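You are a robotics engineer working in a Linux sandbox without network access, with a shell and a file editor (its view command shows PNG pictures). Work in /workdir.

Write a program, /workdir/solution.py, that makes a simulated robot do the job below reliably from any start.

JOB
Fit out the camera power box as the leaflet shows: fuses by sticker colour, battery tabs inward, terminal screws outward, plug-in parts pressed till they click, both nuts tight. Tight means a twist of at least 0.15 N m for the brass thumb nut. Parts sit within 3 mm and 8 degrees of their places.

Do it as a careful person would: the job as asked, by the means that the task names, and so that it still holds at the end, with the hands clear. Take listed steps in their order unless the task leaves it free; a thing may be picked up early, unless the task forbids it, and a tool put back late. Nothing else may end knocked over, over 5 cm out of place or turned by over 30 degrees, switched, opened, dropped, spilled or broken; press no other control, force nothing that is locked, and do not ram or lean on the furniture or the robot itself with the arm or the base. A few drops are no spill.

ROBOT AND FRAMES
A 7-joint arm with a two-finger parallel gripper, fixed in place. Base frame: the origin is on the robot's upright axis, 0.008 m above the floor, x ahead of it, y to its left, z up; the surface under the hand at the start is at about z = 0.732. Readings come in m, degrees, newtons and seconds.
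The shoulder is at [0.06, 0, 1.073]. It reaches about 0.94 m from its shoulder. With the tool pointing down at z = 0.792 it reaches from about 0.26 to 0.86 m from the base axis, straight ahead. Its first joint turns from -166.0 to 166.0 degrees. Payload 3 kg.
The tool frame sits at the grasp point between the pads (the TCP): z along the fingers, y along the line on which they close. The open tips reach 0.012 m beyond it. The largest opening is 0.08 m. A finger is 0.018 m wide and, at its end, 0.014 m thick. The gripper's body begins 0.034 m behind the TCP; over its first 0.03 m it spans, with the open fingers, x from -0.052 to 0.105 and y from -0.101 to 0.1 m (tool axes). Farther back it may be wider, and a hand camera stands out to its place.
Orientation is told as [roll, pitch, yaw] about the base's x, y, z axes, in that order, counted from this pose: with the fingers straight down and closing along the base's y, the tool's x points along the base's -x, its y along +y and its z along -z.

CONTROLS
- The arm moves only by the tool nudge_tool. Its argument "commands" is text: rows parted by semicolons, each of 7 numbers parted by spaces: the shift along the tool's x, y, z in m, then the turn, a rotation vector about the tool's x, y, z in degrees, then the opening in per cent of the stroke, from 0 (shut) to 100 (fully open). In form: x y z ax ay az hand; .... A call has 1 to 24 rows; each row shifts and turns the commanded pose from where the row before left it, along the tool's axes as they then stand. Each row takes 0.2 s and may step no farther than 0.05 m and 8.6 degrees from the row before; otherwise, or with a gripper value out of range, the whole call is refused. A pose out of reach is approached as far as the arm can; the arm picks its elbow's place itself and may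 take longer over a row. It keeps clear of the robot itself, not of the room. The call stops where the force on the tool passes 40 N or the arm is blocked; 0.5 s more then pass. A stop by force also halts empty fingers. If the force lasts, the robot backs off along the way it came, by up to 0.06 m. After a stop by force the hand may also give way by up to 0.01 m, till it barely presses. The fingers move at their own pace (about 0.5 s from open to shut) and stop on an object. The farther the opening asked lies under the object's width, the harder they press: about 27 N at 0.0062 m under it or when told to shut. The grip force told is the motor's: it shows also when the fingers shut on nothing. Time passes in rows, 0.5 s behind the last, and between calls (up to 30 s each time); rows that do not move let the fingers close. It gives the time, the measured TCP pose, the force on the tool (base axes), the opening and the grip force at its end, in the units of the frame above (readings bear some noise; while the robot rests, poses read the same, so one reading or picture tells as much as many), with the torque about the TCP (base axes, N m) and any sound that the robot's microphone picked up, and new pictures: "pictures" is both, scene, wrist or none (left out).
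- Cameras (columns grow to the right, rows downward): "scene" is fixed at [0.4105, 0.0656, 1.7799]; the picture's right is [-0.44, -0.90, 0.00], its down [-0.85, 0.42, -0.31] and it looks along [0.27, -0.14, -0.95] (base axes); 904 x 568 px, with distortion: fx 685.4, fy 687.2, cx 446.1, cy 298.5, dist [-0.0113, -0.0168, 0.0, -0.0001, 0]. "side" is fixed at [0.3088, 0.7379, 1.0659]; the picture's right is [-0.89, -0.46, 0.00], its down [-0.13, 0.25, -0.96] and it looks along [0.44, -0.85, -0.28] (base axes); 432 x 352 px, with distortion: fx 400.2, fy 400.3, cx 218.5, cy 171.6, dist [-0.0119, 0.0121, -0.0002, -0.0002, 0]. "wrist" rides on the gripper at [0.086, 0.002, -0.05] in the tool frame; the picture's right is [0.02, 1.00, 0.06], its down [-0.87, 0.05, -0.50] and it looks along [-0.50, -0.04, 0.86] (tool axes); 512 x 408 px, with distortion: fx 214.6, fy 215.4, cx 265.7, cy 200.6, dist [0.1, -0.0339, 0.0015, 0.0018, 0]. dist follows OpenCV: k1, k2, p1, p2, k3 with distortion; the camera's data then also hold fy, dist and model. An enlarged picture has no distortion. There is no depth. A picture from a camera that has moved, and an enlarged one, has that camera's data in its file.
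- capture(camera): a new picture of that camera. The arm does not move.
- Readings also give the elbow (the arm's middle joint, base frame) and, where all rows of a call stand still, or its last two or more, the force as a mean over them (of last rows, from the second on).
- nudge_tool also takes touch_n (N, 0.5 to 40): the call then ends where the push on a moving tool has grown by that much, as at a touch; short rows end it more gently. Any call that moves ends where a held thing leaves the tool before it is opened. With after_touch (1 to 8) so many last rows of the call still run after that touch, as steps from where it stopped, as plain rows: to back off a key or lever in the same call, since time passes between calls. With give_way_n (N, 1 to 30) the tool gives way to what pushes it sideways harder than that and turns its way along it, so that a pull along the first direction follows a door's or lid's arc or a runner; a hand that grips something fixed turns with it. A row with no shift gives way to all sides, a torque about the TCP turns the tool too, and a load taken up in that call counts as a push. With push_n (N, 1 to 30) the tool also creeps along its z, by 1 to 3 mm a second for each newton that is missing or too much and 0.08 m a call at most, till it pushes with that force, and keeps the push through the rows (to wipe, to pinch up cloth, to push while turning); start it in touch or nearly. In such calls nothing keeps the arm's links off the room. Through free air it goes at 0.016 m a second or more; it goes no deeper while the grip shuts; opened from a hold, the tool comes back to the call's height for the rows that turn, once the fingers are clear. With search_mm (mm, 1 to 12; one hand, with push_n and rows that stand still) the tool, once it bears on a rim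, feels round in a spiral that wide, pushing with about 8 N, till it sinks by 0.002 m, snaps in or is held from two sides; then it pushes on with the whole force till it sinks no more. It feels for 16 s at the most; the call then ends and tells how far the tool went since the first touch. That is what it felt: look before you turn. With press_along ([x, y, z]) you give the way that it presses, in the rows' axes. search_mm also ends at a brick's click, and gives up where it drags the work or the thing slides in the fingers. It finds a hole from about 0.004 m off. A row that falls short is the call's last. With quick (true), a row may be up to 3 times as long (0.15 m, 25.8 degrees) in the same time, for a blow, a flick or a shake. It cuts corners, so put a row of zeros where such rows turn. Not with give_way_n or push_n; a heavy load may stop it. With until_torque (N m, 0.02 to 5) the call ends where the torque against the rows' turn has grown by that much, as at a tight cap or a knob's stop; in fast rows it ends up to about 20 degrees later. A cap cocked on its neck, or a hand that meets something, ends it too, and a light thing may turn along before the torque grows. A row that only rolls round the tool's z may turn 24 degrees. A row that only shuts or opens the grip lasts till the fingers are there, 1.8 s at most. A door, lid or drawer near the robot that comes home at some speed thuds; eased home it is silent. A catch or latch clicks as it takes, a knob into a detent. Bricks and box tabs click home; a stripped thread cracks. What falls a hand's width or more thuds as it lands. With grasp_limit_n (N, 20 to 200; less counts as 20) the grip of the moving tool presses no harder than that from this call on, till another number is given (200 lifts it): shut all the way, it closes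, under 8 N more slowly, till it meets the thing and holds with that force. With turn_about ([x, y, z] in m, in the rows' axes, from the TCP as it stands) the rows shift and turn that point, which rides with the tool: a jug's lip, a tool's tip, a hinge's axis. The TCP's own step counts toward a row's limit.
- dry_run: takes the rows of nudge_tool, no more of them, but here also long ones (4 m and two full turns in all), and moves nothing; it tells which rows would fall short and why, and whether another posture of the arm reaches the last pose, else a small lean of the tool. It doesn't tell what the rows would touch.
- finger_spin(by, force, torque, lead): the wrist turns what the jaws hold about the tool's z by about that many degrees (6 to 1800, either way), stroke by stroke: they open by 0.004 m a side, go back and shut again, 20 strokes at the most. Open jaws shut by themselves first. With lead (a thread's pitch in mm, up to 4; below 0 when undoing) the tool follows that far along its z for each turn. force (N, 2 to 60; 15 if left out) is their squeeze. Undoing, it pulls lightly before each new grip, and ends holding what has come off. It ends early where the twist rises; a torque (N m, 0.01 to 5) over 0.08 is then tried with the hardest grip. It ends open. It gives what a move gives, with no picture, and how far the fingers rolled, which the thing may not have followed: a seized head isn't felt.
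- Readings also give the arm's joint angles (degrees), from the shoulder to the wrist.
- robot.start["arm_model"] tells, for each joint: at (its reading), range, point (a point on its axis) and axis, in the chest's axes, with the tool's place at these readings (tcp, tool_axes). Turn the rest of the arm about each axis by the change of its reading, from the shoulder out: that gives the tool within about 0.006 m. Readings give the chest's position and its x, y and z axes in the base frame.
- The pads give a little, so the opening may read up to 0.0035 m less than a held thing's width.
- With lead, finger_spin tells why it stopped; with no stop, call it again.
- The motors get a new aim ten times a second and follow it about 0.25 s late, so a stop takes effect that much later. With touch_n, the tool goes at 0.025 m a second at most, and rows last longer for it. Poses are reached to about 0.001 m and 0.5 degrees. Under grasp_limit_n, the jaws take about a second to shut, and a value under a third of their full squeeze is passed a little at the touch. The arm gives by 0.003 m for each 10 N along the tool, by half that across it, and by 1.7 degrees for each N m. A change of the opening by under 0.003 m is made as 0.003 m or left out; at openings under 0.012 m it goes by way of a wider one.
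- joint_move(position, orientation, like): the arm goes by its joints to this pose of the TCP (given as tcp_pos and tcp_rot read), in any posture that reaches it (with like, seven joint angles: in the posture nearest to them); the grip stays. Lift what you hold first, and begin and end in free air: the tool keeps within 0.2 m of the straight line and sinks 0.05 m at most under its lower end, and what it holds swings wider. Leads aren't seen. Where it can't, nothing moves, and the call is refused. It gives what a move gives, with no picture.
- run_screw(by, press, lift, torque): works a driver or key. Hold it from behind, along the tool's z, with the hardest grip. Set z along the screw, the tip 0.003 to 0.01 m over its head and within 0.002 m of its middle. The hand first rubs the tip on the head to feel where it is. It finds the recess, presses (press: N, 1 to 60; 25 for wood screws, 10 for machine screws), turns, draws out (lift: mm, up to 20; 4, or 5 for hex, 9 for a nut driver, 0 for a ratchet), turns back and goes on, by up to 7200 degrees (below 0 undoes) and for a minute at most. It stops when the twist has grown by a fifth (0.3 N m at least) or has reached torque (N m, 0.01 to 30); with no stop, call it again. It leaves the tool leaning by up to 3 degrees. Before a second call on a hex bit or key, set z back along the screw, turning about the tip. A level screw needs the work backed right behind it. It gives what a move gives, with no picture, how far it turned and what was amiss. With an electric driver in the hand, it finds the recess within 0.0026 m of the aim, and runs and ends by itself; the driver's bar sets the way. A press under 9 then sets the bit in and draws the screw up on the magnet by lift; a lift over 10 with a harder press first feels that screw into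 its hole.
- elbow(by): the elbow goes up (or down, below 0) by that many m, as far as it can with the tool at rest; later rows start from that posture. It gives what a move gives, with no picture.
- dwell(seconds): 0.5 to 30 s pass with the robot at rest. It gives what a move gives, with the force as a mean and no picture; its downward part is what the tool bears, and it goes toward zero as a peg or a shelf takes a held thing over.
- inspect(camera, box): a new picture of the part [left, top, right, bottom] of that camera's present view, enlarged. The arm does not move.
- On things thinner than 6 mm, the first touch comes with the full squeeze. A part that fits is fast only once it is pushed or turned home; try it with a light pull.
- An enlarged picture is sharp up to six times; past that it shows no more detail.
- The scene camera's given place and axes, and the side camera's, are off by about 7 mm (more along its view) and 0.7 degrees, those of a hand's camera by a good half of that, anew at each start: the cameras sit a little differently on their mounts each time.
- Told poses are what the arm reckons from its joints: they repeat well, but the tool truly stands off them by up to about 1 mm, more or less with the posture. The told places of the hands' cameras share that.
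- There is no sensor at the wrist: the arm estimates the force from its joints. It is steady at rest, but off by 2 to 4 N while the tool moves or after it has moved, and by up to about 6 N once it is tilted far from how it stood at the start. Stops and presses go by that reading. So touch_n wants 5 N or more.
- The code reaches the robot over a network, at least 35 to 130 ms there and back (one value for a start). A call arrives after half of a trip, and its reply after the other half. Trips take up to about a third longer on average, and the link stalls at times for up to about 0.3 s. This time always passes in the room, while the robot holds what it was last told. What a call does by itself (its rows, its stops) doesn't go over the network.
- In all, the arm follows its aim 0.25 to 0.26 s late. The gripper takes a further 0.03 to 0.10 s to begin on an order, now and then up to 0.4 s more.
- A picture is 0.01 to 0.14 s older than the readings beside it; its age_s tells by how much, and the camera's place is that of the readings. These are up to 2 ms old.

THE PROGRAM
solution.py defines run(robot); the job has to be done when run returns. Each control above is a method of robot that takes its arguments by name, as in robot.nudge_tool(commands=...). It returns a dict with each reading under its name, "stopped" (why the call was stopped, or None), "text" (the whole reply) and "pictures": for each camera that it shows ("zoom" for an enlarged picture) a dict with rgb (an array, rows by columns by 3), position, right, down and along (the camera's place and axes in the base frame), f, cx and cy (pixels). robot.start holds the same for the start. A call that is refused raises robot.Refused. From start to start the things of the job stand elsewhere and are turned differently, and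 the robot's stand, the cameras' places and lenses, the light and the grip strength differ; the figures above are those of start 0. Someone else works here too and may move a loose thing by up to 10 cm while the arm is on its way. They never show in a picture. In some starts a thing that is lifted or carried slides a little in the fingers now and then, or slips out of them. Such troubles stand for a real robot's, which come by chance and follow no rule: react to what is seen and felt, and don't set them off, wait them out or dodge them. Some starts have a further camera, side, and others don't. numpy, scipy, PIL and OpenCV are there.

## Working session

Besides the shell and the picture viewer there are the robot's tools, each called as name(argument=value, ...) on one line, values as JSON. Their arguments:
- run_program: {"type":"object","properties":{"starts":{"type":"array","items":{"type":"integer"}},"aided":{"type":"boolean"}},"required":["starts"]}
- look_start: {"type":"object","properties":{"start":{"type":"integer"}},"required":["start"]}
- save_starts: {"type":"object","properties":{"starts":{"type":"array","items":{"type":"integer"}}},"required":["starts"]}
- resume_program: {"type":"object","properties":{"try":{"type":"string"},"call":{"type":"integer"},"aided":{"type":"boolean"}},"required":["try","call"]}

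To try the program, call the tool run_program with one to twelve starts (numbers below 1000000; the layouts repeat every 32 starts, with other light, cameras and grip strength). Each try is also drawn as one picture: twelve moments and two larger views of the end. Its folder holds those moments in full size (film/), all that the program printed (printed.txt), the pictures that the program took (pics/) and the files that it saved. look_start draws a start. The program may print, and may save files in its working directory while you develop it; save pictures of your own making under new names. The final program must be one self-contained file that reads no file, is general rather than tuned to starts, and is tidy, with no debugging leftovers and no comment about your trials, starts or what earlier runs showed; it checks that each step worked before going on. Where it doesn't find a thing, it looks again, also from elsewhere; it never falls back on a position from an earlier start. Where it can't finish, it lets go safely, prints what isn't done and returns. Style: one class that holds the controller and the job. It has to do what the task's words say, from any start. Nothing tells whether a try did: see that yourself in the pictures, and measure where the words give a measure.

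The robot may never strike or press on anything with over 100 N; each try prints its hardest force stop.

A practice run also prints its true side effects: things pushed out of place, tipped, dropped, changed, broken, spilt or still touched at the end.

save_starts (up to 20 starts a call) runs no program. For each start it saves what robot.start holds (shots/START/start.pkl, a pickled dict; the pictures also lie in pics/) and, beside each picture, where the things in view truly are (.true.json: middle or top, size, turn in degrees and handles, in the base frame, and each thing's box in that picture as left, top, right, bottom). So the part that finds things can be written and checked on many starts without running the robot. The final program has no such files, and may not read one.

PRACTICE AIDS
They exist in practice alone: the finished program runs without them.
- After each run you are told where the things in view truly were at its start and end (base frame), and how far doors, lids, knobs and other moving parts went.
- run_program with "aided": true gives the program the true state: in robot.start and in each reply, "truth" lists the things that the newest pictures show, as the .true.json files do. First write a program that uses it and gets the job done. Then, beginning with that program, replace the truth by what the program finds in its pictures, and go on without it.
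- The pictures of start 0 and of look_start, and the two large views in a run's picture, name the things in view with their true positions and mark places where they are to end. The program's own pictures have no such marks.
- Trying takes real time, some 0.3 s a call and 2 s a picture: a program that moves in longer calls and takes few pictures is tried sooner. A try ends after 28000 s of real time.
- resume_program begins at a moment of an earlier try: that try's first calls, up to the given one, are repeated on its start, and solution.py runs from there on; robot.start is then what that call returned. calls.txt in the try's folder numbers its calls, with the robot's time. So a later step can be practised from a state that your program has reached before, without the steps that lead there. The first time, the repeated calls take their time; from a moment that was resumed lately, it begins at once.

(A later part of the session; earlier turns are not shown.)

```bash
cd /workdir && cat s/30_parts.py s/40_search.py
```

```text
    # -------------------------------------------------------------------------- seeing the parts

    def colour_mask(self, view, colour):
        if not hasattr(view, 'masks'):
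            logs = np.log(cv2.GaussianBlur(view.rgb.astype(np.float32), (0, 0), 1) + 8) - self.cast
            red, blue, light = logs[..., 0] - logs[..., 1], logs[..., 2] - logs[..., 1], logs.mean(-1)
            around = cv2.morphologyEx(light, cv2.MORPH_CLOSE, np.ones((17, 17), np.uint8))
            is_red = (red > 0.35 + 0.4 * np.abs(blue)) & (blue < 0.4 * red)
            is_green = (red + blue < -0.58) & (red < -0.3) & (blue < -0.18)
            view.masks = {
                'red': is_red, 'green': is_green, 'not green': ~is_green,
                'amber': (blue < -0.3) & (red > -0.1) & ~is_red,
                'purple': (blue > 0.25) & (red > 0.08) & (blue > 0.6 * red),
                'blue': (blue > 0.2) & (red < 0),
                'grey': (np.abs(red) < 0.2) & (np.abs(blue) < 0.25),
                'black': light < np.percentile(light[::4, ::4], 70) - 0.3,
                'ink': light < around - 0.25,
            }
        return view.masks[colour]

    def unexplained(self, view, colour, margin=0.5, also=()):
        """Where the colour shows apart from the known parts and these further blocks."""
        known = [part.blocks for part in self.parts if part.kind.colour == colour or part.kind.shape == 'battery']
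        mask = self.colour_mask(view, colour) & ~silhouette(view, join([*known, *also]), margin)
        return cv2.morphologyEx(mask.astype(np.uint8), cv2.MORPH_OPEN, np.ones((3, 3)))

    def spots_seen(self, views, frame, spots, colour, covers):
        """For each spot that faces a camera, whether it has this colour."""
        seen = []
        for view in views:
            points, eye = apply(frame, spots[:, 0]), view.eye[:3, 3]
            pixels = project(view, points)
            shown = (angle(spots[:, 1] @ frame[:3, :3].T, eye - points) < 77) & in_picture(view, pixels)
            shown &= ~hidden(points, eye, join([covers, view.fingers]))
            seen += list(sample(self.colour_mask(view, colour), pixels[shown]))
        return np.array(seen, float)

    def rate(self, views, kind, frames, around):
        """How well each pose of the part agrees with the pictures in edges, colour and marks."""
        covers = [join([around, moved(frame, kind.blocks * (1, 1, 1, 1, 0.7 if kind.shape == 'nut' else 1))])
                  for frame in frames]
        scores = edge_support(views, frames, kind.edges, covers)
        if kind.large:
            crosswise = kind.edges[np.abs(kind.edges[:, 1, 0]) < 0.9]
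            scores = np.minimum(scores, 1.45 * edge_support(views, frames, crosswise, covers))
        for i, frame in enumerate(frames):
            if scores[i] > 0.25:
                spots = kind.spots
                if kind.colour == 'grey' or kind.shape == 'nut':
                    spots = spots[spots[:, 1] @ frame[2, :3] > 0.55]
                coloured = self.spots_seen(views, frame, spots, kind.colour, covers[i])
                scores[i] *= min(1, 1.25 * (1 + coloured.sum()) / (1 + len(coloured)))
                marks = np.concatenate([[0.5]] + [self.spots_seen(views, frame, spot, colour, covers[i])
                                                  for colour, spot in kind.marks])
                scores[i] *= 0.75 + 0.5 * marks.mean()
            else:
                scores[i] = 0
        return scores

    def guesses_by_colour(self, views, kind, point):
        """Poses of all attitudes where the part's colour lies thickest in every view."""
        steps = np.arange(-18, 19, 2.0)
        heights = np.arange(self.in_box(0, 0, TABLE)[2] + 2, point[2] + 35, 2)
        grid = np.stack(np.meshgrid(point[0] + steps, point[1] + steps, heights), -1).reshape(-1, 3)
        depth = 1
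        for view in views:
            mask = self.unexplained(view, kind.colour)
            cv2.fillPoly(mask, [c for c in cv2.findContours(mask, cv2.RETR_LIST, cv2.CHAIN_APPROX_SIMPLE)[0]
                                if cv2.contourArea(c) < 2500], 1)
            depth = depth * sample(cv2.distanceTransform(np.pad(mask[1:-1, 1:-1], 1), cv2.DIST_L2, 3), project(view, grid))
        places, least = [], max(4, 0.3 * depth.max())
        while len(places) < 4 and depth.max() > least:
            places.append(grid[depth.argmax()])
            depth[norm(grid - places[-1]) < 9] = 0
        faces = rot([(0, 0, 0)] if len(kind.turns) == 24 else [(0, 0, 0), (90, 0, 0), (0, 90, 0)])
        leans = rot([(0, 0, 0), (35, 0, 0), (-35, 0, 0), (0, 35, 0), (0, -35, 0)])
        yaws = spins(20)[:5 if len(kind.turns) == 24 else 10]
        axes = (yaws[:, None, None] @ leans[:, None] @ faces).reshape(-1, 3, 3)
        return pose(np.reshape(places, (-1, 1, 3)), axes).reshape(-1, 4, 4)

    def guesses_by_lines(self, views, kind):
        """Poses, upright or on its side, in which a straight line in a picture is a long top edge of the part."""
        guesses = []
        for view in views:
            lines = [cv2.createLineSegmentDetector().detect(channel)[0] for channel in cv2.split(view.rgb)[:2]]
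            lines = np.concatenate([np.zeros((0, 1, 4))] + [found for found in lines if found is not None])
            for level, roll in ((TABLE, 0), (MAT + 3, 0), (RIM - 10, 0), (MAT - 3, 90)):
                length, width, height = np.abs(rot(X * roll) @ kind.half)
                ends = on_level(view, lines.reshape(-1, 2, 2), self.in_box(0, 0, level)[2] + 2 * height)
                share = norm(ends[:, 1] - ends[:, 0]) / (2 * length)
                for start, end in ends[(share > 0.45) & (share < 1.15)]:
                    frame = pose((start + end) / 2, rot(Z * bearing(end - start)))
                    spare = length - norm(end - start) / 2
                    guesses += [frame @ pose((x, side * width, -height), rot(X * roll))
                                for side in (-1, 1) for x in ((-spare, spare) if spare > 4 else (0,))]
        guesses = np.reshape(guesses, (-1, 4, 4))
        inner = inner_points(kind, guesses)
        share = np.mean([sample(self.colour_mask(view, kind.colour), project(view, inner)) for view in views], (0, 2))
        guesses = guesses[share > 0.6]
        return guesses[np.abs(clearance(moved(guesses, kind.blocks), self.obstacles(), 15.0)[:, 0]) < 12]

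    @staticmethod
    def at_rest(kind, frames, around):
        """Whether the part would lie on something in these poses without sinking into it."""
        bodies, is_stud = moved(frames, kind.blocks), around[:, :2, 4].max(1) < 4
        sunk = -clearance(bodies[:, :1 if kind.shape == 'fuse' else None], around[~is_stud]).min(1)
        return (clearance(bodies, around).min(1) < 1.8) & (sunk < (5 if kind.shape == 'nut' else 2))

    def locate(self, views, kind, point, hints=()):
        """The part's best pose near a point, and its score."""
        seats = [step.seat for step in self.steps if step.kind.shape == kind.shape and not step.done]
        seats += [place for place, merit in self.holder_places(kind) if not merit]
        hints = [*hints, *(seat for seat in seats if norm(seat[:3, 3] - point) < (100 if kind.large else 25))]
        guesses = self.guesses_by_lines(views, kind) if kind.large else self.guesses_by_colour(views, kind, point)
        if not len(guesses) + len(hints):
            return None, 0
        frames = refine(views, np.array([*guesses, *hints]), kind.core, (30, 20, 12))
        near = norm((frames[:, :3, 3] - point)[:, :2]) < (100 if kind.large else 22)
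        frames = frames[np.argsort(-edge_support(views, frames, kind.core) * near)[:min(80, max(1, near.sum()))]]
        frames = refine(views, frames, kind.core, (10, 6, 4))
        nudges = pose(np.vstack([np.zeros(3)] + [np.eye(3) * length for length in (-6, -3, -1.2, 1.2, 3, 6)]))
        for _ in range(2):
            frames = best_distinct(frames, edge_support(views, frames, kind.core), 4)
            frames = np.concatenate([frames, (levelled(frames)[:, None] @ nudges).reshape(-1, 4, 4), frames[0] @ nudges])
            frames = refine(views, frames, kind.core, (10, 6, 4, 3))
        frames = best_distinct(frames, edge_support(views, frames, kind.core), 4 if len(kind.turns) > 4 else 10)
        frames = np.array([*(frames[:, None] @ kind.turns).reshape(-1, 4, 4), *hints])
        frames = np.concatenate([refine(views, frames, kind.edges, (7, 4, 3)),
                                 refine(views, levelled(frames), kind.edges, (7, 4, 3), np.eye(6)[:, [0, 1, 2, 5]])])
        around = self.obstacles()
        frames = frames[self.at_rest(kind, frames, around)]
        if not len(frames):
            return None, 0
        around = around[clearance(around, moved(frames, kind.blocks[:1])[:, 0], 60.0) < 60]
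        scores = self.rate(views, kind, frames, around)
        scores *= np.where(angle(upmost(frames), Z) < 0.2, 1, 0.88 if kind.large else 0.97)
        return frames[scores.argmax()], scores.max()

    # -------------------------------------------------------------------------- keeping track of the parts

    def note(self, kind, frame, fitted=False):
        frame = min(frame @ kind.alike, key=lambda variant: round(angle(upmost(variant), Z)))
        self.parts.append(Part(kind, frame, moved(frame, kind.blocks), fitted))
        return self.parts[-1]

    def missing(self):
        wanted = Counter(step.kind.name for step in self.steps) - Counter(part.kind.name for part in self.parts)
        return [self.kinds[name] for name in wanted]

    def study(self, point, kinds, attempt=0, hints=()):
        """Look closely at a place and note the part of one of these kinds that lies there, if any."""
        size = max(kind.half.max() for kind in kinds)
        distance, width = (165, 110) if size < 12.5 else (165, 140) if size < 30 else (200, 220)
        views = self.look_at(point, distance, width, attempt=attempt)
        fits = [(*self.locate(views, kind, point, hints), kind) for kind in kinds if views]
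        frame, score, kind = max(fits, key=lambda fit: fit[1], default=(None, 0, None))
        expected = score > 0 and any(norm((frame - hint)[:3, 3]) < 3 for hint in hints)
        return self.note(kind, frame) if score > (0.42 if expected or attempt > 1 else 0.5) else None

    def in_work_area(self, points):
        x, y, z = apply(inv(self.box), points).T / self.scale
        at_leaflet, in_bin = (y > 215) & (x > -200) & (x < 290), (x > 490) & (y > 10)
        return (np.abs(x) < 680) & (y > -400) & (y < 330) & (z < 100) & ~at_leaflet & ~in_bin

    def surface_behind(self, view, point):
        """Where the line of sight through a point comes to rest on something."""
        points = np.array([on_level(view, project(view, point), height)
                           for height in self.in_box(0, 0, np.arange(108, TABLE + 4, -4))[:, 2]])
        return points[max(0, np.sum(~hidden(points - 4 * Z, view.eye[:3, 3], self.obstacles())) - 1)]

    def outlines(self, view, kind, least):
        """The likeliest places of a large part in a wide picture; it stands out from the mat by its lack of colour."""
        frames = self.guesses_by_lines([view], kind)
        frames = frames[self.in_work_area(frames[:, :3, 3])]
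        if not len(frames):
            return []
        frames = refine([view], frames, kind.core, (8, 5, 3, 2), np.eye(6)[:, [0, 1, 5]])
        mat, box = (silhouette(view, self.on_site(b)) for b in (block(*MAT_AREA, MAT, MAT), block(*BOX_AREA, MAT, RIM)))
        share = sample(mat & ~box & self.colour_mask(view, 'grey'), project(view, inner_points(kind, frames))).mean(1)
        scores = edge_support([view], frames, kind.edges, tolerance=2.5) * (1 + 2 * np.minimum(share, 0.6))
        places = []
        while len(places) < 2 and scores.max() > least:
            places.append(frames[scores.argmax(), :3, 3])
            scores[norm(frames[:, :3, 3] - places[-1]) < 50] = 0
        return places

    def traces(self, view, attempt):
        """Places in a wide picture where missing parts may lie, each with the kinds that it may be."""
        large = [kind for kind in self.missing() if kind.large]
        for kind in large[::-1]:
            yield from ((point, large) for point in self.outlines(view, kind, 0.35 if attempt else 0.7))
        printed = {'green': [block(x, y, width, depth, 0, top) for x, y, width, depth, top in SOCKETS['terminal']]}
        for x, kind in zip(COLUMNS, self.stickers):
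            printed.setdefault(kind.colour, []).append(block(x, 0, *STICKER, -1, 0))
        for colour in ('amber', 'green', 'purple', 'red'):
            kinds = [kind for kind in self.missing() if kind.colour == colour]
            mask = self.unexplained(view, colour, 2, [self.on_site(join(printed.get(colour, [])))])
            for blob in blobs(view, mask, self.box[2, 3] - 8) if kinds else ():
                ends = [np.append((blob.centre[:2] + end) / 2, blob.centre[2]) for end in blob.hull]
                for point in [blob.centre] + (ends if blob.sides[1] > 50 else []):
                    point = self.surface_behind(view, point)
                    if 40 < blob.area < 4000 and self.in_work_area(point):
                        yield point, kinds

    def has_gone(self, view, part):
        """Whether a picture shows that the part is no longer where it was."""
        covers = self.obstacles()
        seen = self.spots_seen([view], part.frame, part.kind.spots, part.kind.colour, self.obstacles([part]))
        if len(seen) < 4 or not in_picture(view, project(view, corners(part.blocks))).all():
            return False
        return seen.mean() < 0.25 or part.kind.large and edge_support([view], part.frame[None], part.kind.edges, [covers]) < 0.3

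    def search(self, near):
        """Sweep the work area, starting near a point, till all parts are accounted for."""
        for attempt, spots in enumerate((SURVEY, SURVEY + OUTSKIRTS, SURVEY)):
            tried = []
            for spot in sorted((self.in_box(x, y, MAT) for x, y in spots), key=lambda spot: norm(spot - near)):
                if attempt and not self.missing():
                    return
                for view in self.look_at(spot, 320, 520, (0,), attempt):
                    for part in [part for part in self.loose_parts() if self.has_gone(view, part)]:
                        self.parts.remove(part)
                        self.study(part.frame[:3, 3], [part.kind], 0, [part.frame])
                    while self.follow_trace(view, tried, attempt):
                        pass

    def follow_trace(self, view, tried, attempt):
        """Study the next place that the picture points to; returns whether there was one."""
        for point, kinds in self.traces(view, attempt):
            group, radius = ('large', 35) if kinds[0].large else (kinds[0].colour, 10)
            if not any(group == other and norm(point - place) < radius for place, other in tried):
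                if not self.study(point, kinds, attempt):
                    tried.append((point, group))
                return True
        return False

    def look_again(self, part):
        """The part as it lies now."""
        self.parts.remove(part)
        for attempt in range(2):
            found = self.study(part.frame[:3, 3], [part.kind], attempt, [part.frame])
            if found:
                found.set_out = part.set_out
                return found
        raise RuntimeError(f'the {part.kind.name} is no longer where it was')
```

```bash
cd /workdir && cat s/50_plan.py s/60_handle.py
```

```text
    # -------------------------------------------------------------------------- planning a move

    def grip_attitudes(self, part, askew):
        """Tool axes that close on two opposite faces of the part, or askew to them, with the faces' normal and a cost."""
        up, normals = upmost(part.frame), []
        for axis in (part.frame @ part.kind.alike)[:, :3, :3].swapaxes(1, 2).reshape(-1, 3):
            if abs(axis @ up) < 0.05 and all(abs(axis @ other) < 0.99 for other in normals):
                normals += [axis, -axis]
        yaws = (0,) if part.kind.shape == 'nut' else (0, 15, -15, 25, -25, 33, -33, 44)
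        skews = list(itertools.product(yaws, (0, 8, -8, 13, -13, 18, -18, 25, -25)))[1:] if askew else [(0, 0)]
        tilts = (-34, -26, -14, 0, 14, 28, 40, 50) if askew else (-40, -36, -32, -24, -16, -8, 0, 8, 16, 24, 35, 45, 48, 50, 52, 55, 58)
        for normal, (yaw, roll), tilt in itertools.product(normals, skews, tilts):
            axes = np.column_stack([np.cross(normal, -up), normal, -up]) @ rot(Z * yaw) @ rot(X * roll) @ rot(Y * tilt)
            if axes[2, 2] < -0.5 and part.kind.half @ np.abs(normal @ part.frame[:3, :3]) < 35:
                yield axes, normal, 0.004 * abs(tilt) + 0.006 * abs(yaw) + 0.02 * abs(roll)

    def grips(self, part, askew):
        """Ways to take the part with enough of the pads on it, each with the pose in which the pads then hold it."""
        kind, up, middle = part.kind, upmost(part.frame), part.frame[:3, 3]
        hull = kind.hull.clip((-12, -99, -99), (12, 99, 99)) if kind.large else kind.hull
        hull = apply(part.frame, hull) - middle
        top, height = (hull @ up).max(), np.ptp(hull @ up)
        depths = [*(height - np.array([0.7, 1.4, 2.4])), 5, 7, 9, 11, 14, 19]
        depths = np.array([depth for depth in depths if 2 < depth < min(20, height - 0.6)])
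        rows = [np.zeros(0, GRIP)]
        for axes, normal, cost in self.grip_attitudes(part, askew):
            closing, sideways, lengthwise = axes[:, 1], unit(np.cross(up, axes[:, 1])), np.cross(up, normal)
            width, inward = np.ptp(hull @ closing), np.cross(closing, sideways)
            inward *= -np.sign(inward @ up)
            centring = closing * ((hull @ closing).max() - width / 2)
            if kind.large:
                width = (np.ptp(hull @ normal) + 24 * norm(np.cross(normal, closing))) / (normal @ closing)
            if width > 76:
                continue
            pad = PAD @ axes.T
            over_tip = pad @ up - (corners(hand_blocks(width + 4)[:2]) @ axes.T @ up).min()
            sunk = over_tip < np.maximum(depths, over_tip.min() + 1)[:, None]
            slides = np.array([0, 0.25, -0.25, 0.5, -0.5, 0.8, -0.8] + ([] if kind.large or askew else [1.2, -1.2]))
            slides = slides[:, None] * lengthwise * (kind.half @ np.abs(lengthwise @ part.frame[:3, :3]))
            deep = (top - depths + over_tip[0] - pad[0] @ up) / (inward @ up)
            places = deep[:, None] * inward - (sunk @ pad @ sideways / sunk.sum(1))[:, None] * sideways
            places = (places[:, None] + slides).reshape(-1, 3)
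            on_part = (np.abs((places[:, None] + pad) @ part.frame[:3, :3]) < kind.half).all(-1)
            area = on_part.mean(1) * 17.5 * 19
            lever = np.abs((places + on_part @ pad / np.maximum(on_part.sum(1), 1)[:, None]) @ lengthwise)
            face = min(300, 4 * kind.half.prod() / (kind.half @ np.abs(normal @ part.frame[:3, :3])))
            merit = np.sqrt(np.minimum(area / face, 0.8)) - 0.025 * lever - cost
            tools = pose(places + middle + centring, axes)
            holds = pose(axes=rot(swing(normal @ axes, Y))) @ inv(tools) @ part.frame
            good = np.flatnonzero((area > 0.17 * face) & reachable(tools))
            rows.append(np.array([(tools[i], holds[i], width, width, lever[i], merit[i]) for i in good], GRIP))
        return np.concatenate(rows)

    def room_for(self, tools, widths, obstacles):
        """For each tool pose, a merit for the room around the hand (-inf without any) and the opening to use."""
        hands = np.repeat(join([hand_blocks(0), hand_blocks(7)[:4]])[None], len(tools), 0)
        hands[:, :, 1, 3] += np.sign(hands[:, :, 1, 3]) * (widths[:, None] / 2 + 1.7)
        spare = clearance(moved(tools, hands), obstacles, 6.0) - (0.5, 0.5, 1, 1, 1, 2, 1.2, 4, 1, 0.5, 0.5, 1, 1)
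        wide = spare[:, 9:].min(1, initial=6) > 0
        merit = 0.2 * wide + 0.1 * spare[:, :2].min(1, initial=2) + 0.05 * spare[:, 2:7].min(1, initial=3)
        merit += 0.05 * np.minimum(spare[:, 8], 3)
        for mishap in self.mishaps:
            merit -= 0.5 * (norm((tools - mishap)[:, :3, 3]) < 25) * (np.abs(tools - mishap)[:, :3, :3].max((1, 2)) < 0.3)
        return np.where(spare[:, :9].min(1, initial=6) > 0, merit, -np.inf), np.minimum(widths + np.where(wide, 8.5, 3.6), 80)

    def turns_needed(self, kind, frame):
        """How many quarter turns between the fingers it takes to get the part upright."""
        up = max((variant[2, :3] for variant in frame @ kind.alike), key=lambda axis: axis[2])
        if abs(up[2]) > 0.7:
            return 0 if up[2] > 0 else 2
        return 1 if np.ptp(kind.hull @ unit(np.cross(up, Z))) < 71 else 2

    def free_spots(self, part, parking):
        """Two places on the bare table in front of the mat, with room to work on the part or only to park it."""
        near, pull, spacing = (self.in_box(300, -180, TABLE), 1, 50) if parking else (part.frame[:3, 3], 0.1, 140)
        spots = self.in_box(np.arange(-330, 400, 30), np.array([[-180], [-210], [-240]]), TABLE).reshape(-1, 3)
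        cost = pull * norm(spots - near) + np.abs(norm((spots - SHOULDER)[:, :2]) - 530)
        for other in self.loose_parts():
            if other is not part:
                cost += 5 * np.maximum(0, spacing + other.kind.half.max() - norm(spots - other.frame[:3, 3]))
        first = spots[cost.argmin()]
        return [first, spots[(cost + 1000 * (norm(spots - first) < 100)).argmin()]]

    def table_places(self, kind, spots, turns, tips=(0,)):
        """Steady poses on the table from which that many turns are still to go.

        A lying part is best taken again when its top points 60 degrees to one side of the robot.
        """
        places = []
        for (rank, spot), yaw in itertools.product(enumerate(spots), (0, 30, 60)):
            for axes in rot(Z * (bearing(spot - SHOULDER) + yaw)) @ CUBE_TURNS:
                on_edge = kind.shape in ('fuse', 'strap') and np.ptp(kind.hull @ axes[2]) > 9
                if self.turns_needed(kind, pose(axes=axes)) == turns and not on_edge:
                    merit = -abs(axes[:, 2] @ unit((spot - SHOULDER) * (1, 1, 0)) + 0.5) - 0.2 * rank
                    for tipped in (rot(axis * tip) @ axes for tip in tips for axis in axes.T[:3 if tip else 1]):
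                        places.append((pose(spot - Z * (kind.hull @ tipped[2]).min(), tipped), merit))
        return places

    def holder_places(self, kind):
        """Poses of a fuse that stands in a holder, upright or leaning a little."""
        foot, holders = pose(Z * kind.half[2]), SOCKETS['fuse holder'] if kind.shape == 'fuse' else []
        return [(self.box @ pose(np.array([x, y, rim]) * self.scale, rot(Z * yaw) @ rot(X * lean)) @ foot, -0.02 * abs(lean))
                for x, y, _, _, rim in holders for yaw in (90, -90) for lean in (0, 4, -4, 8, -8)]

    def best_pair(self, grips, places, obstacles):
        """The best of these grips on a part and of these places for it, or None if none go together."""
        best, in_part = None, inv(grips['hold'])
        for place, merit in sorted(places, key=lambda entry: -entry[1]) if len(grips) else ():
            tools = place @ in_part
            merits = grips['merit'] + merit - 0.004 * angle(tools[:, :3, 2], -Z)
            chosen = np.flatnonzero((tools[:, 2, 2] < -0.5) & (merits + 0.7 > (best.merit if best else -np.inf)))
            chosen = chosen[reachable(tools[chosen])]
            if len(chosen):
                room, openings = self.room_for(tools[chosen], grips['width'][chosen], obstacles)
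                room += merits[chosen] - 0.0002 * np.abs(heading(tools[chosen])[1] - heading(grips['tool'][chosen])[1])
                if room.max() > (best.merit if best else -np.inf):
                    best = Record(index=chosen[room.argmax()], place=place, merit=room.max(), release=openings[room.argmax()])
        return best

    def free_grips(self, part, askew, obstacles):
        """The grips for which the hand has room. The part itself tells best how high it lies."""
        obstacles, ground = obstacles.copy(), obstacles[:, :2, 4].min(1) > 40
        obstacles[ground, 2, 3] += np.clip(clearance(part.blocks, obstacles[ground]).min(), -2, 0)
        grips = self.grips(part, askew)
        for batch in np.array_split(grips, len(grips) // 2000 + 1):
            room, batch['opening'] = self.room_for(batch['tool'], batch['width'], obstacles)
            room[clearance(moved(batch['tool'], hand_blocks(0)[4:]), part.blocks).min(1, initial=9) < 1] = -np.inf
            batch['merit'] += room
        return grips[grips['merit'] > -np.inf]

    @staticmethod
    def fit_to_install(kind, grips):
        """Whether each grip holds the part from above, by its middle and by the faces that its seat leaves free."""
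        straight = np.abs(grips['hold'][:, 2, 2]) > (0.999 if kind.shape == 'nut' else 0.98)
        faces = np.abs(grips['hold'][:, 1, :3]) @ {'terminal': X, 'fuse': Y}.get(kind.shape, X + Y) > 0.9
        return straight & faces & (grips['lever'] < (0.3 * kind.half[0] if kind.large else 1.5))

    def plan(self, part, step=None, ignore=()):
        """The move that brings the part nearest to its seat: into it, upright, or to a free spot of the table."""
        kind, obstacles = part.kind, join([self.obstacles([part, *ignore]), self.keep_out])
        spots = self.free_spots(part, step is None)
        in_the_way = join(other.blocks for other in self.loose_parts() if other not in (part, *ignore))
        rests = [('table', self.table_places(kind, spots, turns)) for turns in range(3)]
        for askew in (False, True):
            grips = self.free_grips(part, askew, obstacles)
            stages = [rests[self.turns_needed(kind, part.frame)]]
            if step and not askew:
                stages = [('seat', [(seat, 0) for seat in step.seat @ kind.alike]), ('holder', self.holder_places(kind))]
            stages += rests
            if kind.shape in ('fuse', 'strap'):
                stages.append(('table', self.table_places(kind, spots, int(kind.shape == 'fuse'), (55, -55))))
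            for goal, places in stages:
                usable = self.fit_to_install(kind, grips) | (goal != 'seat')
                places = [entry for entry in places if clearance(moved(entry[0], kind.blocks), in_the_way).min() > 0.5]
                move = self.best_pair(grips[usable], places, obstacles)
                if move:
                    grip = grips[usable][move.index]
                    return Record(goal=goal, askew=askew, place=move.place, release=move.release,
                                  **dict(zip(GRIP.names, grip)))
        return None

    # -------------------------------------------------------------------------- handling

    def lose_hold(self):
        name, self.held = self.held.kind.name, None
        raise RuntimeError(f'the {name} slipped out of the fingers')

    def pick(self, part, move):
        closing = move.tool[:3, 1]
        upward = unit(Z - closing * closing[2])
        depth = corners(part.blocks)[:, 2].max() - corners(moved(move.tool, hand_blocks(move.opening)[:2]))[:, 2].min()
        self.rise()
        self.opening = move.opening
        self.line_up(shifted(move.tool, upward * (depth + 3)), 0.08 * (move.opening - move.width))
        if self.creep(move.tool) > 1.5:
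            self.mishaps.append(move.tool)
            raise RuntimeError(f'the fingers did not get round the {part.kind.name}')
        short = (inv(self.tool) @ move.tool)[:3, 3] * (1, 0, 1)
        self.set_fingers(0)
        width = np.ptp(part.kind.hull @ move.hold[1, :3])
        if self.gap < 2 or not move.askew and abs(self.gap + 1 - width) > 2.5:
            self.mishaps.append(move.tool)
            raise RuntimeError(f'the fingers did not take the {part.kind.name}')
        self.parts.remove(part)
        self.held = Record(kind=part.kind, frame=shifted(move.hold, short))
        self.held.view = self.photograph((self.tool @ self.held.frame)[:3, 3], 25 + 3 * self.held.kind.half.max())
        self.move(shifted(self.aim, 6 * Z), 3)

    def seen_in_hand(self, view):
        """The held part's pose in the tool frame as this picture shows it, and its score."""
        kind, (forward, closing, along) = self.held.kind, self.tool[:3, :3].T
        expected = self.tool @ self.held.frame
        slides = np.array(list(itertools.product((0, -3, 3, -7, 7), (0, -3, 3, -7, 7), (0, -12, 12, -30, 30, -50, 50))))
        frames = pose(expected[:3, 3] + slides[:, :2] @ (forward, along), rot(slides[:, 2:] * closing) @ expected[:3, :3])
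        free = np.array([(*forward, 0, 0, 0), (*along, 0, 0, 0), (0, 0, 0, *closing)]).T
        frames = refine([view], frames, kind.edges, (20, 12, 7, 4), free)
        frames = np.concatenate([frames[:1], best_distinct(frames, edge_support([view], frames, kind.edges), 8)])
        scores = self.rate([view], kind, refine([view], frames, kind.edges, (4, 3)), join([]))
        slid = np.array([norm(apply(frame, kind.hull) - apply(expected, kind.hull)).max() for frame in frames])
        best = np.argmax(scores * (1 - 0.02 * np.minimum(slid, 8)))
        return inv(self.tool) @ (frames[best] if slid[best] > 1.5 else expected), scores[best]

    def check_hold(self):
        """Look at the part between the pads, and go by what is seen if it has slid."""
        view = self.photograph((self.tool @ self.held.frame)[:3, 3], 25 + 3 * self.held.kind.half.max())

    def let_go(self, opening):
        """Open the fingers where they are and draw them up; returns the part as it should now lie."""
        part, self.held = self.note(self.held.kind, self.tool @ self.held.frame), None
        self.set_fingers(max(opening, self.gap + 3.2))
        self.rise()
        return part

    def feel_in(self, place, entry, touch):
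        """Lower the part into an opening, trying round about till it goes in; returns whether it did."""
        target = place @ inv(self.held.frame)
        for x, y in TRIALS:
            trial = shifted(target, levelled(place)[:3, :3] @ (x, y, 0))
            if (x, y) == (0, 0):
                self.line_up(shifted(trial, Z * (entry + 3)))
            else:
                self.run_path([shifted(self.aim, 2 * Z), shifted(trial, Z * (entry + 2))])
            self.creep(shifted(trial, -0.8 * Z), 1.5, touch)
            if self.tool[2, 3] - target[2, 3] < 1.8:
                return True
        return False

    def press(self, force, travel):
        """Push straight down, giving way to the sides, till a click; returns whether there was one."""
        self.sounds, rest, lowest = '', self.force, self.tool[2, 3] - travel
        self.creep(shifted(self.aim, -travel * Z), 2, 6)
        for _ in range(20):
            push = self.force - rest
            if 'snap' in self.sounds or push[2] > force or self.tool[2, 3] < lowest:
                break
            sideways = 0.08 * (push - push.clip(-1.5, 1.5)) * (1, 1, 0)
            if self.follow(between(self.aim, shifted(self.aim, sideways - Z * np.clip((force - push[2]) / 5, 1, 2.5)), 1.3)):
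                break
        self.follow(between(self.aim, shifted(self.tool, -0.5 * Z), 4))
        return 'snap' in self.sounds

    def plug_in(self, step, place):
        """Push the part into its socket; returns whether it went in."""
        for x, y in TRIALS[:5]:
            target = shifted(place @ inv(self.held.frame), place[:3, :3] @ (x, y, 0))
            self.line_up(shifted(target, Z * (step.entry + 3)))
            step.clicked = self.press(26, step.entry + 5)
            if step.clicked or self.tool[2, 3] - target[2, 3] < step.entry - 3:
                return True
            self.rise()
            self.check_hold()
        return False

    def stand_over(self, part, point, opening):
        """Bring the empty fingers straight down to a point over the part, turned so that the hand has room."""
        tools = np.array([pose(point, tool_axes(bearing(point - SHOULDER) + yaw)) for yaw in (45, 0, 90, -45)])
        room = clearance(moved(shifted(tools, -10 * Z), hand_blocks(opening)[2:]), self.obstacles([part])).min(1)
        self.rise()
        self.opening = opening
        self.line_up(tools[np.argmax(room + 100 * reachable(tools))], 0.4)

    def press_home(self, step, part):
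        """Press on a part that stands in its socket with the shut fingers."""
        self.stand_over(part, apply(step.seat, Z * (step.kind.half[2] + step.entry + 15)), 1.0)
        step.clicked = self.press(33, step.entry + 5)

    def spin(self, turn, squeeze=60, torque=NUT_TORQUE):
        """Turn the nut between the fingers, then unwind the wrist; returns whether the nut has become tight."""
        reply = self.read(self.robot.finger_spin(by=turn, force=squeeze, torque=torque, lead=1.0))
        self.aim, self.opening = self.tool.copy(), self.gap
        self.follow([self.aim @ pose(axes=rot(-Z * back)) for back in np.arange(8, self.joints[6] - 50, 8)])
        return 'torque asked' in reply['text']

    def start_nut(self, step, place):
        """Set the nut on its stud and run it down, but not so far that it tips the strap."""
        if not self.feel_in(shifted(place, 6 * Z), step.entry - 6, 6):
            return False
        self.held = None
        for _ in range(2):
            self.spin(900, 15)
        return True

    def tighten(self, step, part):
        """Turn the nut till it resists with the torque, and give it a last firm twist."""
        self.stand_over(part, part.frame[:3, 3] + 6 * Z, 32.0)
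        step.tight = any(self.spin(700) for _ in range(4))
        self.spin(70, torque=1.5 * NUT_TORQUE)
```

```bash
cd /workdir && cat s/80_job.py s/x_debug.py; cat dev.py
```

```text
    # -------------------------------------------------------------------------- the job

    def list_steps(self):
        """The leaflet's steps in order, each with its part's seat and how far above that the way in begins."""
        def step(kind, x, y, bottom, rim, clicks=False, yaw=0):
            seat = self.box @ pose(np.array([x, y, bottom]) * self.scale - Z * kind.hull[:, 2].min(), rot(Z * yaw))
            return Record(kind=kind, seat=seat, entry=(rim - bottom) * self.scale, clicks=clicks, clicked=False,
                          tight=False, done=False)

        def plugs(kinds, bottom, clicks=True, yaw=0):
            return [step(kind, x, y, bottom, rim, clicks, yaw) for kind, (x, y, _, _, rim) in zip(kinds, SOCKETS[kinds[0].shape])]

        kinds = self.kinds
        return [plugs([kinds['supply']], FLOOR), plugs([kinds['battery']], FLOOR, False),
                [step(kinds['strap'], *np.mean(STUDS, 0), 41.3, STUD_TOP)],
                [step(kinds['nut'], x, y, 49.4, STUD_TOP) for x, y in STUDS], plugs([kinds['relay']], 0),
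                plugs(self.stickers, 3.1, yaw=90), plugs([kinds['terminal']] * 6, 0.9)]

    @staticmethod
    def in_seat(part, step, up=2.2, lean=6.5):
        errors = inv(step.seat) @ part.frame @ part.kind.alike
        turned = angle(errors[0, :3, 2], Z) if part.kind.shape == 'nut' else norm(rotvec(errors)).min()
        return part.kind is step.kind and norm(errors[0, :2, 3]) < 2.4 and -2.2 < errors[0, 2, 3] < up and turned < lean

    def check_seat(self, step, part):
        """Judge a part at its seat, after sending it home if it stands short of that; returns it as last seen."""
        if self.in_seat(part, step, step.entry, 12):
            if step.clicks and not step.clicked:
                self.press_home(step, part)
                part = self.look_again(part)
            elif step.kind.shape == 'nut' and not self.in_seat(part, step):
                self.tighten(step, part)
                part = self.look_again(part)
        step.done = part.fitted = self.in_seat(part, step) and step.clicked == step.clicks
        return part

    def install(self, step, move):
        """Bring the held part into its seat and check it there."""
        if step.clicks:
            entered = self.plug_in(step, move.place)
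        elif step.kind.shape == 'nut':
            entered = self.start_nut(step, move.place)
        else:
            entered = self.feel_in(move.place, step.entry, 9)
        if not entered:
            raise RuntimeError(f'the {step.kind.name} did not go in')
        part = self.let_go(move.release) if self.held else self.note(step.kind, step.seat)
        return self.check_seat(step, self.look_again(part))

    def carry_out(self, part, move, step=None):
        """Make a planned move; returns the part as it is seen afterwards."""
        self.pick(part, move)
        self.travel(move.place @ inv(self.held.frame))
        self.check_hold()
        if move.goal == 'seat':
            return self.install(step, move)
        if move.goal == 'table':
            self.creep(shifted(move.place @ inv(self.held.frame), -0.7 * Z))
        elif not self.feel_in(move.place, 6, 6):
            raise RuntimeError('the fuse did not go into the holder')
        placed = self.let_go(move.release)
        placed.set_out = part.set_out + 1 if step else 0
        return self.look_again(placed)

    def helps(self, part, move):
        return move is not None and (move.goal != 'table' or not part.set_out or
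                                     self.turns_needed(part.kind, move.place) < self.turns_needed(part.kind, part.frame))

    def make_way(self, part, step, depth=2):
        """Park one of the loose parts that hinder this one; returns whether that was possible."""
        others = [other for other in self.loose_parts() if other is not part]
        move = self.plan(part, step, others)
        if move is None or step and not self.helps(part, move):
            return False
        tools = np.array([move.tool, move.place @ inv(move.hold)])
        bodies = join([*moved(tools, hand_blocks(move.opening)), moved(move.place, part.kind.blocks)])
        for other in others:
            if clearance(bodies, other.blocks).min() < 3:
                other = self.look_again(other)
                aside = self.plan(other)
                if aside:
                    self.carry_out(other, aside)
                if aside or depth and self.make_way(other, None, depth - 1):
                    return True
        return False

    def advance(self, steps):
        """Take the part that is nearest to being fitted, and move it on for as long as that helps."""
        for step, part in itertools.product(steps, self.loose_parts()):
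            if not step.done and self.in_seat(part, step, step.entry, 12) and self.check_seat(step, part).fitted:
                return
        waiting = {step.kind.name: step for step in reversed(steps) if not step.done}
        parts = sorted((part for part in self.loose_parts() if part.kind.name in waiting),
                       key=lambda part: (self.turns_needed(part.kind, part.frame), -part.set_out))
        part = next((part for part in parts if self.helps(part, self.plan(part, waiting[part.kind.name]))), None)
        if part:
            part, step = self.look_again(part), waiting[part.kind.name]
            for _ in range(4):
                move = None if step.done else self.plan(part, step)
                if not self.helps(part, move):
                    break
                part = self.carry_out(part, move, step)
        elif not any(self.make_way(part, waiting[part.kind.name]) for part in parts):
            for part in parts:
                part.set_out = 0
            raise RuntimeError(f'no way was found to take the {" or the ".join(waiting)}')

    def put_aside(self):
        """Lay what the hand still holds on the table."""
        part = Part(self.held.kind, self.tool @ self.held.frame, join([]), False)
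        spot = self.free_spots(part, False)[0]
        lean = heading(self.tool)[0]
        axes = rot(-lean) @ self.tool[:3, :3]
        bodies = moved(pose(axes=axes), join([hand_blocks(self.gap), moved(self.held.frame, part.kind.blocks)]))
        target = pose(spot - Z * corners(bodies)[:, 2].min(), axes)
        self.travel(target)
        self.creep(shifted(target, -Z))
        self.let_go(self.gap + 16)

    def clear_hand(self):
        """Get the hand empty and clear of things."""
        if self.held:
            self.put_aside()
        if self.opening < self.gap - 1:
            self.set_fingers(self.gap + 4)
        self.rise()
        self.opening = 80.0

    def persist(self, action, finished, tries):
        """Repeat an action till it is finished, taking stock anew after each failure; returns whether it was."""
        for _ in range(tries):
            if finished():
                break
            try:
                if self.unsure:
                    place = self.tool[:3, 3]
                    self.clear_hand()
                    if self.steps:
                        self.search(place)
                        self.unsure = False
                action()
            except (RuntimeError, self.robot.Refused) as trouble:
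                print(f'Trying again: {trouble}')
                self.unsure = True
        return finished()

    def tighten_nuts(self, steps):
        """Tighten the nuts in turn, since each one tips the strap under the other."""
        for step in (steps[1], steps[0], steps[1]):
            self.tighten(step, next(part for part in self.parts if self.in_seat(part, step)))

    def fit_out(self):
        """Take the leaflet's steps in order, up to one that cannot be done."""
        for steps in self.groups:
            if not self.persist(lambda: self.advance(steps), lambda: all(step.done for step in steps), 8 + 5 * len(steps)):
                return
            if steps[0].kind.shape == 'nut':
                if not self.persist(lambda: self.tighten_nuts(steps), lambda: all(step.tight for step in steps), 3):
                    return

    def withdraw(self):
        self.clear_hand()
        self.travel(self.home)

    def run(self):
        if self.persist(self.measure_box, lambda: bool(self.stickers), 3):
            self.groups = self.list_steps()
            self.steps = sum(self.groups, [])
            self.fit_out()
            left = [step.kind.name for step in self.steps if not step.done]
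            left += ['tightening a nut' for step in self.steps if step.kind.shape == 'nut' and not step.tight]
        else:
            left = ['the whole job, as the box could not be made out']
        self.unsure = False
        self.withdraw()
        print(f'Not done: {", ".join(left)}.' if left else 'The power box is fitted out.')


import pickle, time, re, traceback
np.set_printoptions(precision=1, suppress=True, linewidth=200)
_log=open('log.txt','w')
NAME={'terminal':'terminal block','battery':'stand-by battery','strap':'battery strap','supply':'supply module'}
class Spy:
    def __init__(s,r): s.r=r; s.start=r.start; s.Refused=r.Refused; s.truth=[]; s.n=0; s.t=0
    def __getattr__(s,n):
        def f(**k):
            d=getattr(s.r,n)(**k); s.n+=1; s.t=d.get('time_s',s.t)
            if n=='inspect': s.truth=d.get('truth') or []
            for l in d['text'].split('\n'):
                if n!='inspect' and l.split(':')[0] not in ('mean force','time_s','tcp_pos','tcp_rot','force','torque','finger_gap','gripper_force','joint angles','elbow','chest position','chest axes','stops so far') and 'joints allow' not in l and 'as much as was asked' not in l and n not in('elbow','finger_spin'): log('    >>',l[:170])
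            if n=='finger_spin': log('    spin',k['by'],re.findall(r'rolled: (\S+)',d['text']),[l[:60] for l in d['text'].split('\n') if 'stopped' in l or 'heard' in l])
            return d
        return f
SPY=None
def log(*a): _print('%d'%SPY.n,*a,file=_log,flush=True)
_print=print
def print(*a): log('!!',*a); _print(*a)
class Debug(PowerBoxFitter):
    def b(j,p): return (apply(inv(j.box),p)/j.scale).round()
    def err(j,kind,frame):
        T=[t for t in SPY.truth if t['name']==NAME.get(kind.name,kind.name)]
        c=apply(frame,(kind.hull.max(0)+kind.hull.min(0))/2)
        if not T: return None
        t=min(T,key=lambda t:norm(np.array(t['centre'])*1000-c)); return np.array(t['centre'])*1000-c,t['yaw'],t['tilt']
    def dump(j,tag,**k):
        vs=[Record(**{a:b for a,b in v.__dict__.items() if a not in('tree','masks','points')}) for v in k.pop('views',[])]
        pickle.dump(dict(views=vs,box=j.box,scale=j.scale,me=j.mount_error,mount=j.mount,lens=j.lens if not vs else None,cast=j.cast,tool=j.tool,aim=j.aim,gap=j.gap,opening=j.opening,truth=SPY.truth,done=[s.done for s in j.steps],flags=[(s.clicked,s.tight) for s in j.steps],home=j.home,stickers=[s.name for s in j.stickers],parts=[(p.kind.name,p.frame,p.fitted,p.set_out) for p in j.parts],**k),open('%04d_%s.pkl'%(SPY.n,tag),'wb'))
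    def locate(j,views,kind,point,hints=()):
        r=super().locate(views,kind,point,hints); j.sc.append('%s %.2f'%(kind.name,r[1])); j.views=views; j.best=max(j.best,r[1]); return r
    def study(j,point,kinds,attempt=0,hints=()):
        j.sc=[]; j.views=[]; j.best=0; p=super().study(point,kinds,attempt,hints)
        if p: j.parts.remove(p)
        if j.best<0.62: j.dump('study',views=j.views,point=point,kinds=[k.name for k in kinds],hints=hints)
        if p: j.parts.append(p)
        x=''
        if p:
            x='up %s'%p.frame[2,:3].round(2).tolist()
            if len(hints): x+=' moved %s %.0f'%((p.frame-hints[0])[:3,3]@j.box[:3,:3],norm(rotvec(inv(hints[0])@p.frame@p.kind.alike)).min())
            e=j.err(p.kind,p.frame)
            if e and norm(e[0])>2: x+=' TRUTH-OFF %s'%e[0]
        log('  study',j.b(point),*j.sc,x); return p
    def search(j,near):
        log('search'); super().search(near); log('search end, missing',[k.name for k in j.missing()])
    def advance(j,steps):
        j.dump('state'); super().advance(steps)
    def carry_out(j,part,m,step=None):
        f=lambda T:'t%.0f/r%.0f'%(np.degrees(np.arctan2(T[2,0],-T[2,2])),np.degrees(np.arcsin(T[2,1])))
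        g=inv(m.hold)
        log('MOVE',part.kind.name,j.b(part.frame[:3,3]),'%s%s%s %s>%s c%s o%.0f,%.0f'%(m.goal,'*' if m.askew else '','' if step else ' PARK',f(m.tool),f(m.place@g),'xyz'[np.abs(g[:3,1]).argmax()],m.opening-m.width,m.release-m.width),j.b(m.place[:3,3]),'t=%.0f'%SPY.t)
        return super().carry_out(part,m,step)
    def check_hold(j):
        j.pics=[j.held.view]; h=j.held.frame.copy(); k=j.held.kind
        try: return super().check_hold()
        finally:
            e=j.err(k,j.tool@h); j.dump('hold',views=j.pics,kind=k.name,held=h)
            log('  hold gap %.1f'%j.gap,'true',e and (e[0]@j.tool[:3,:3],e[2]),'seen',j.held and ((j.held.frame-h)[:3,3],rotvec(j.held.frame@inv(h))[1].round(1)),getattr(j,'note_',''))
    def photograph(j,*a):
        v=super().photograph(*a); j.pics=getattr(j,'pics',[])[-3:]+[v]; return v
    def feel_in(j,place,entry,touch):
        n=SPY.n; T=place@inv(j.held.frame); r=super().feel_in(place,entry,touch); log('  feel_in',r,'calls',SPY.n-n,(j.tool-T)[:3,3]@j.box[:3,:3],j.force); return r
    def follow(j,*a,**k):
        r=super().follow(*a,**k)
        if getattr(j,'tr',None) is not None: j.tr.append((j.tool[2,3],j.force))
        return r
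    def press(j,force,travel):
        j.tr=[]; z=j.tool[2,3]-travel+2; f=j.force
        try: r=super().press(force,travel); return r
        finally: log('  press',' '.join('%.1f:%.0f/%.0f'%(a-z,(b-f)[2],norm((b-f)[:2])) for a,b in j.tr)); j.tr=None
    def press_home(j,*a):
        log('  PRESS_HOME'); super().press_home(*a)
    def install(j,step,move):
        p=super().install(step,move); e=inv(step.seat)@p.frame@p.kind.alike
        log('  DONE' if step.done else '  NOT SEATED',p.kind.name,e[0,:3,3],norm(rotvec(e)).min().round(1)); return p
def run(robot):
    global SPY
    SPY=Spy(robot); j=Debug(SPY); t0=time.time(); c0=time.process_time()
    try: j.run()
    except Exception: log('!! CRASH',traceback.format_exc())
    j.dump('end'); log('END done',sum(s.done for s in j.steps),'scale %.3f'%j.scale,'sim %.0f real %.0f cpu %.0f'%(SPY.t,time.time()-t0,time.process_time()-c0))
def restore(robot,f):
    global SPY
    SPY=Spy(robot); D=pickle.load(open(f,'rb')); SPY.n=int(f.split('/')[-1][:4])
    SPY.start=dict(robot.start,pictures={'wrist':D['lens']}); j=Debug(SPY)
    j.box,j.scale,j.mount_error,j.mount,j.cast=D['box'],D['scale'],D['me'],D['mount'],D['cast']
    j.kinds=kit(j.scale); j.stickers=[j.kinds[n] for n in D['stickers']]
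    j.fixtures,j.keep_out=j.on_site(fixture_blocks()),j.on_site(keep_out_blocks())
    j.groups=j.list_steps(); j.steps=sum(j.groups,[])
    for s,d in zip(j.steps,D['done']): s.done=d
    for n,fr,fit,so in D['parts']: j.note(j.kinds[n],fr,fit).set_out=so
    j.aim,j.opening,j.home,j.unsure=D['aim'],D['opening'],D['home'],False
    for s,f in zip(j.steps,D['flags']): s.clicked,s.tight=f
    return j
import pickle,glob,json,time,sys,os
from PIL import Image
from sheet import sheet
src=''.join(open(f).read() for f in sorted(glob.glob('/workdir/s/[0-9]*.py')))
open('/workdir/lib.py','w').write(src)
from lib import *
np.set_printoptions(precision=2, suppress=True, linewidth=200)
def load(png,me=np.eye(4)):
    c=json.load(open(png[:-3]+'json')); told=PowerBoxFitter.camera_pose(c)
    return Record(rgb=np.array(Image.open(png).convert('RGB')),f=c['f'],centre=np.array([c['cx'],c['cy']]),told=told,eye=told@me,fingers=join([]))
def data():
    for f in sorted(glob.glob('/workdir/runs/*/data.pkl')):
        D=pickle.load(open(f,'rb')); D['n']=int(f.split('start')[1].split('/')[0]); yield D
def job(D=None):
    j=PowerBoxFitter(Record(start=pickle.load(open('/workdir/shots/0/start.pkl','rb'))))
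    if D: j.box,j.scale,j.mount_error,j.mount=D['box'],D['scale'],D['me'],D['mount']
    if D: j.kinds=kit(j.scale); j.read_colours(D['cal'][0]); j.fixtures=moved(j.box,scaled(fixture_blocks(),j.scale))
    return j
def dots(v,P,k=2,im=None,col=(255,0,255),r=1):
    if im is None: im=cv2.resize(v.rgb,None,fx=k,fy=k,interpolation=cv2.INTER_CUBIC)
    for u in ((project(v,P)+0.5)*k-0.5)*16:
        if np.abs(u).max()<1e6: cv2.circle(im,tuple(u.astype(int)),int(r*16),col,-1,cv2.LINE_AA,4)
    return im
def fulljob(D):
    j=job(D); j.steps=sum(j.list_steps(),[]); j.keep_out=moved(j.box,scaled(keep_out_blocks(),j.scale)); return j
def describe(j,part,m):
    if m is None: return 'NONE'
    f=lambda T:'t%.0f/r%.0f'%(np.degrees(np.arctan2(T[2,0],-T[2,2])),np.degrees(np.arcsin(T[2,1])))
    g=inv(m.hold)
    return '%s%s %s>%s c%s o%.0f,%.0f n%d'%(m.goal,'*' if m.askew else '',f(m.tool),f(m.place@g),'xyz'[np.abs(g[:3,1]).argmax()],m.opening-m.width,m.release-m.width,j.turns_needed(part.kind,m.place))+(' h%d'%round((-apply(inv(j.box),m.place[:3,3])[0]/j.scale-160)/37) if m.goal=='holder' else '')
def state(f):
    D=pickle.load(open(f,'rb')); j=job()
    j.box,j.scale,j.mount_error,j.mount,j.cast=D['box'],D['scale'],D['me'],D['mount'],D['cast']
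    j.kinds=kit(j.scale); j.stickers=[j.kinds[n] for n in D['stickers']]
    j.fixtures,j.keep_out=j.on_site(fixture_blocks()),j.on_site(keep_out_blocks())
    j.steps=sum(j.list_steps(),[])
    for s,d in zip(j.steps,D['done']): s.done=d
    for n,fr,fit,so in D['parts']: j.note(j.kinds[n],fr,fit).set_out=so
    j.tool,j.aim,j.gap,j.opening=D['tool'],D['aim'],D['gap'],D['opening']
    return j,D
def overlay(v,kind,frame,k=1.5):
    if frame is None: return cv2.resize(v.rgb,None,fx=k,fy=k)
    m=match_edges(v,frame[None],kind.edges)
    return dots(v,apply(frame,kind.edges[m.weight[0]>0,0]),k,r=1.5)
```

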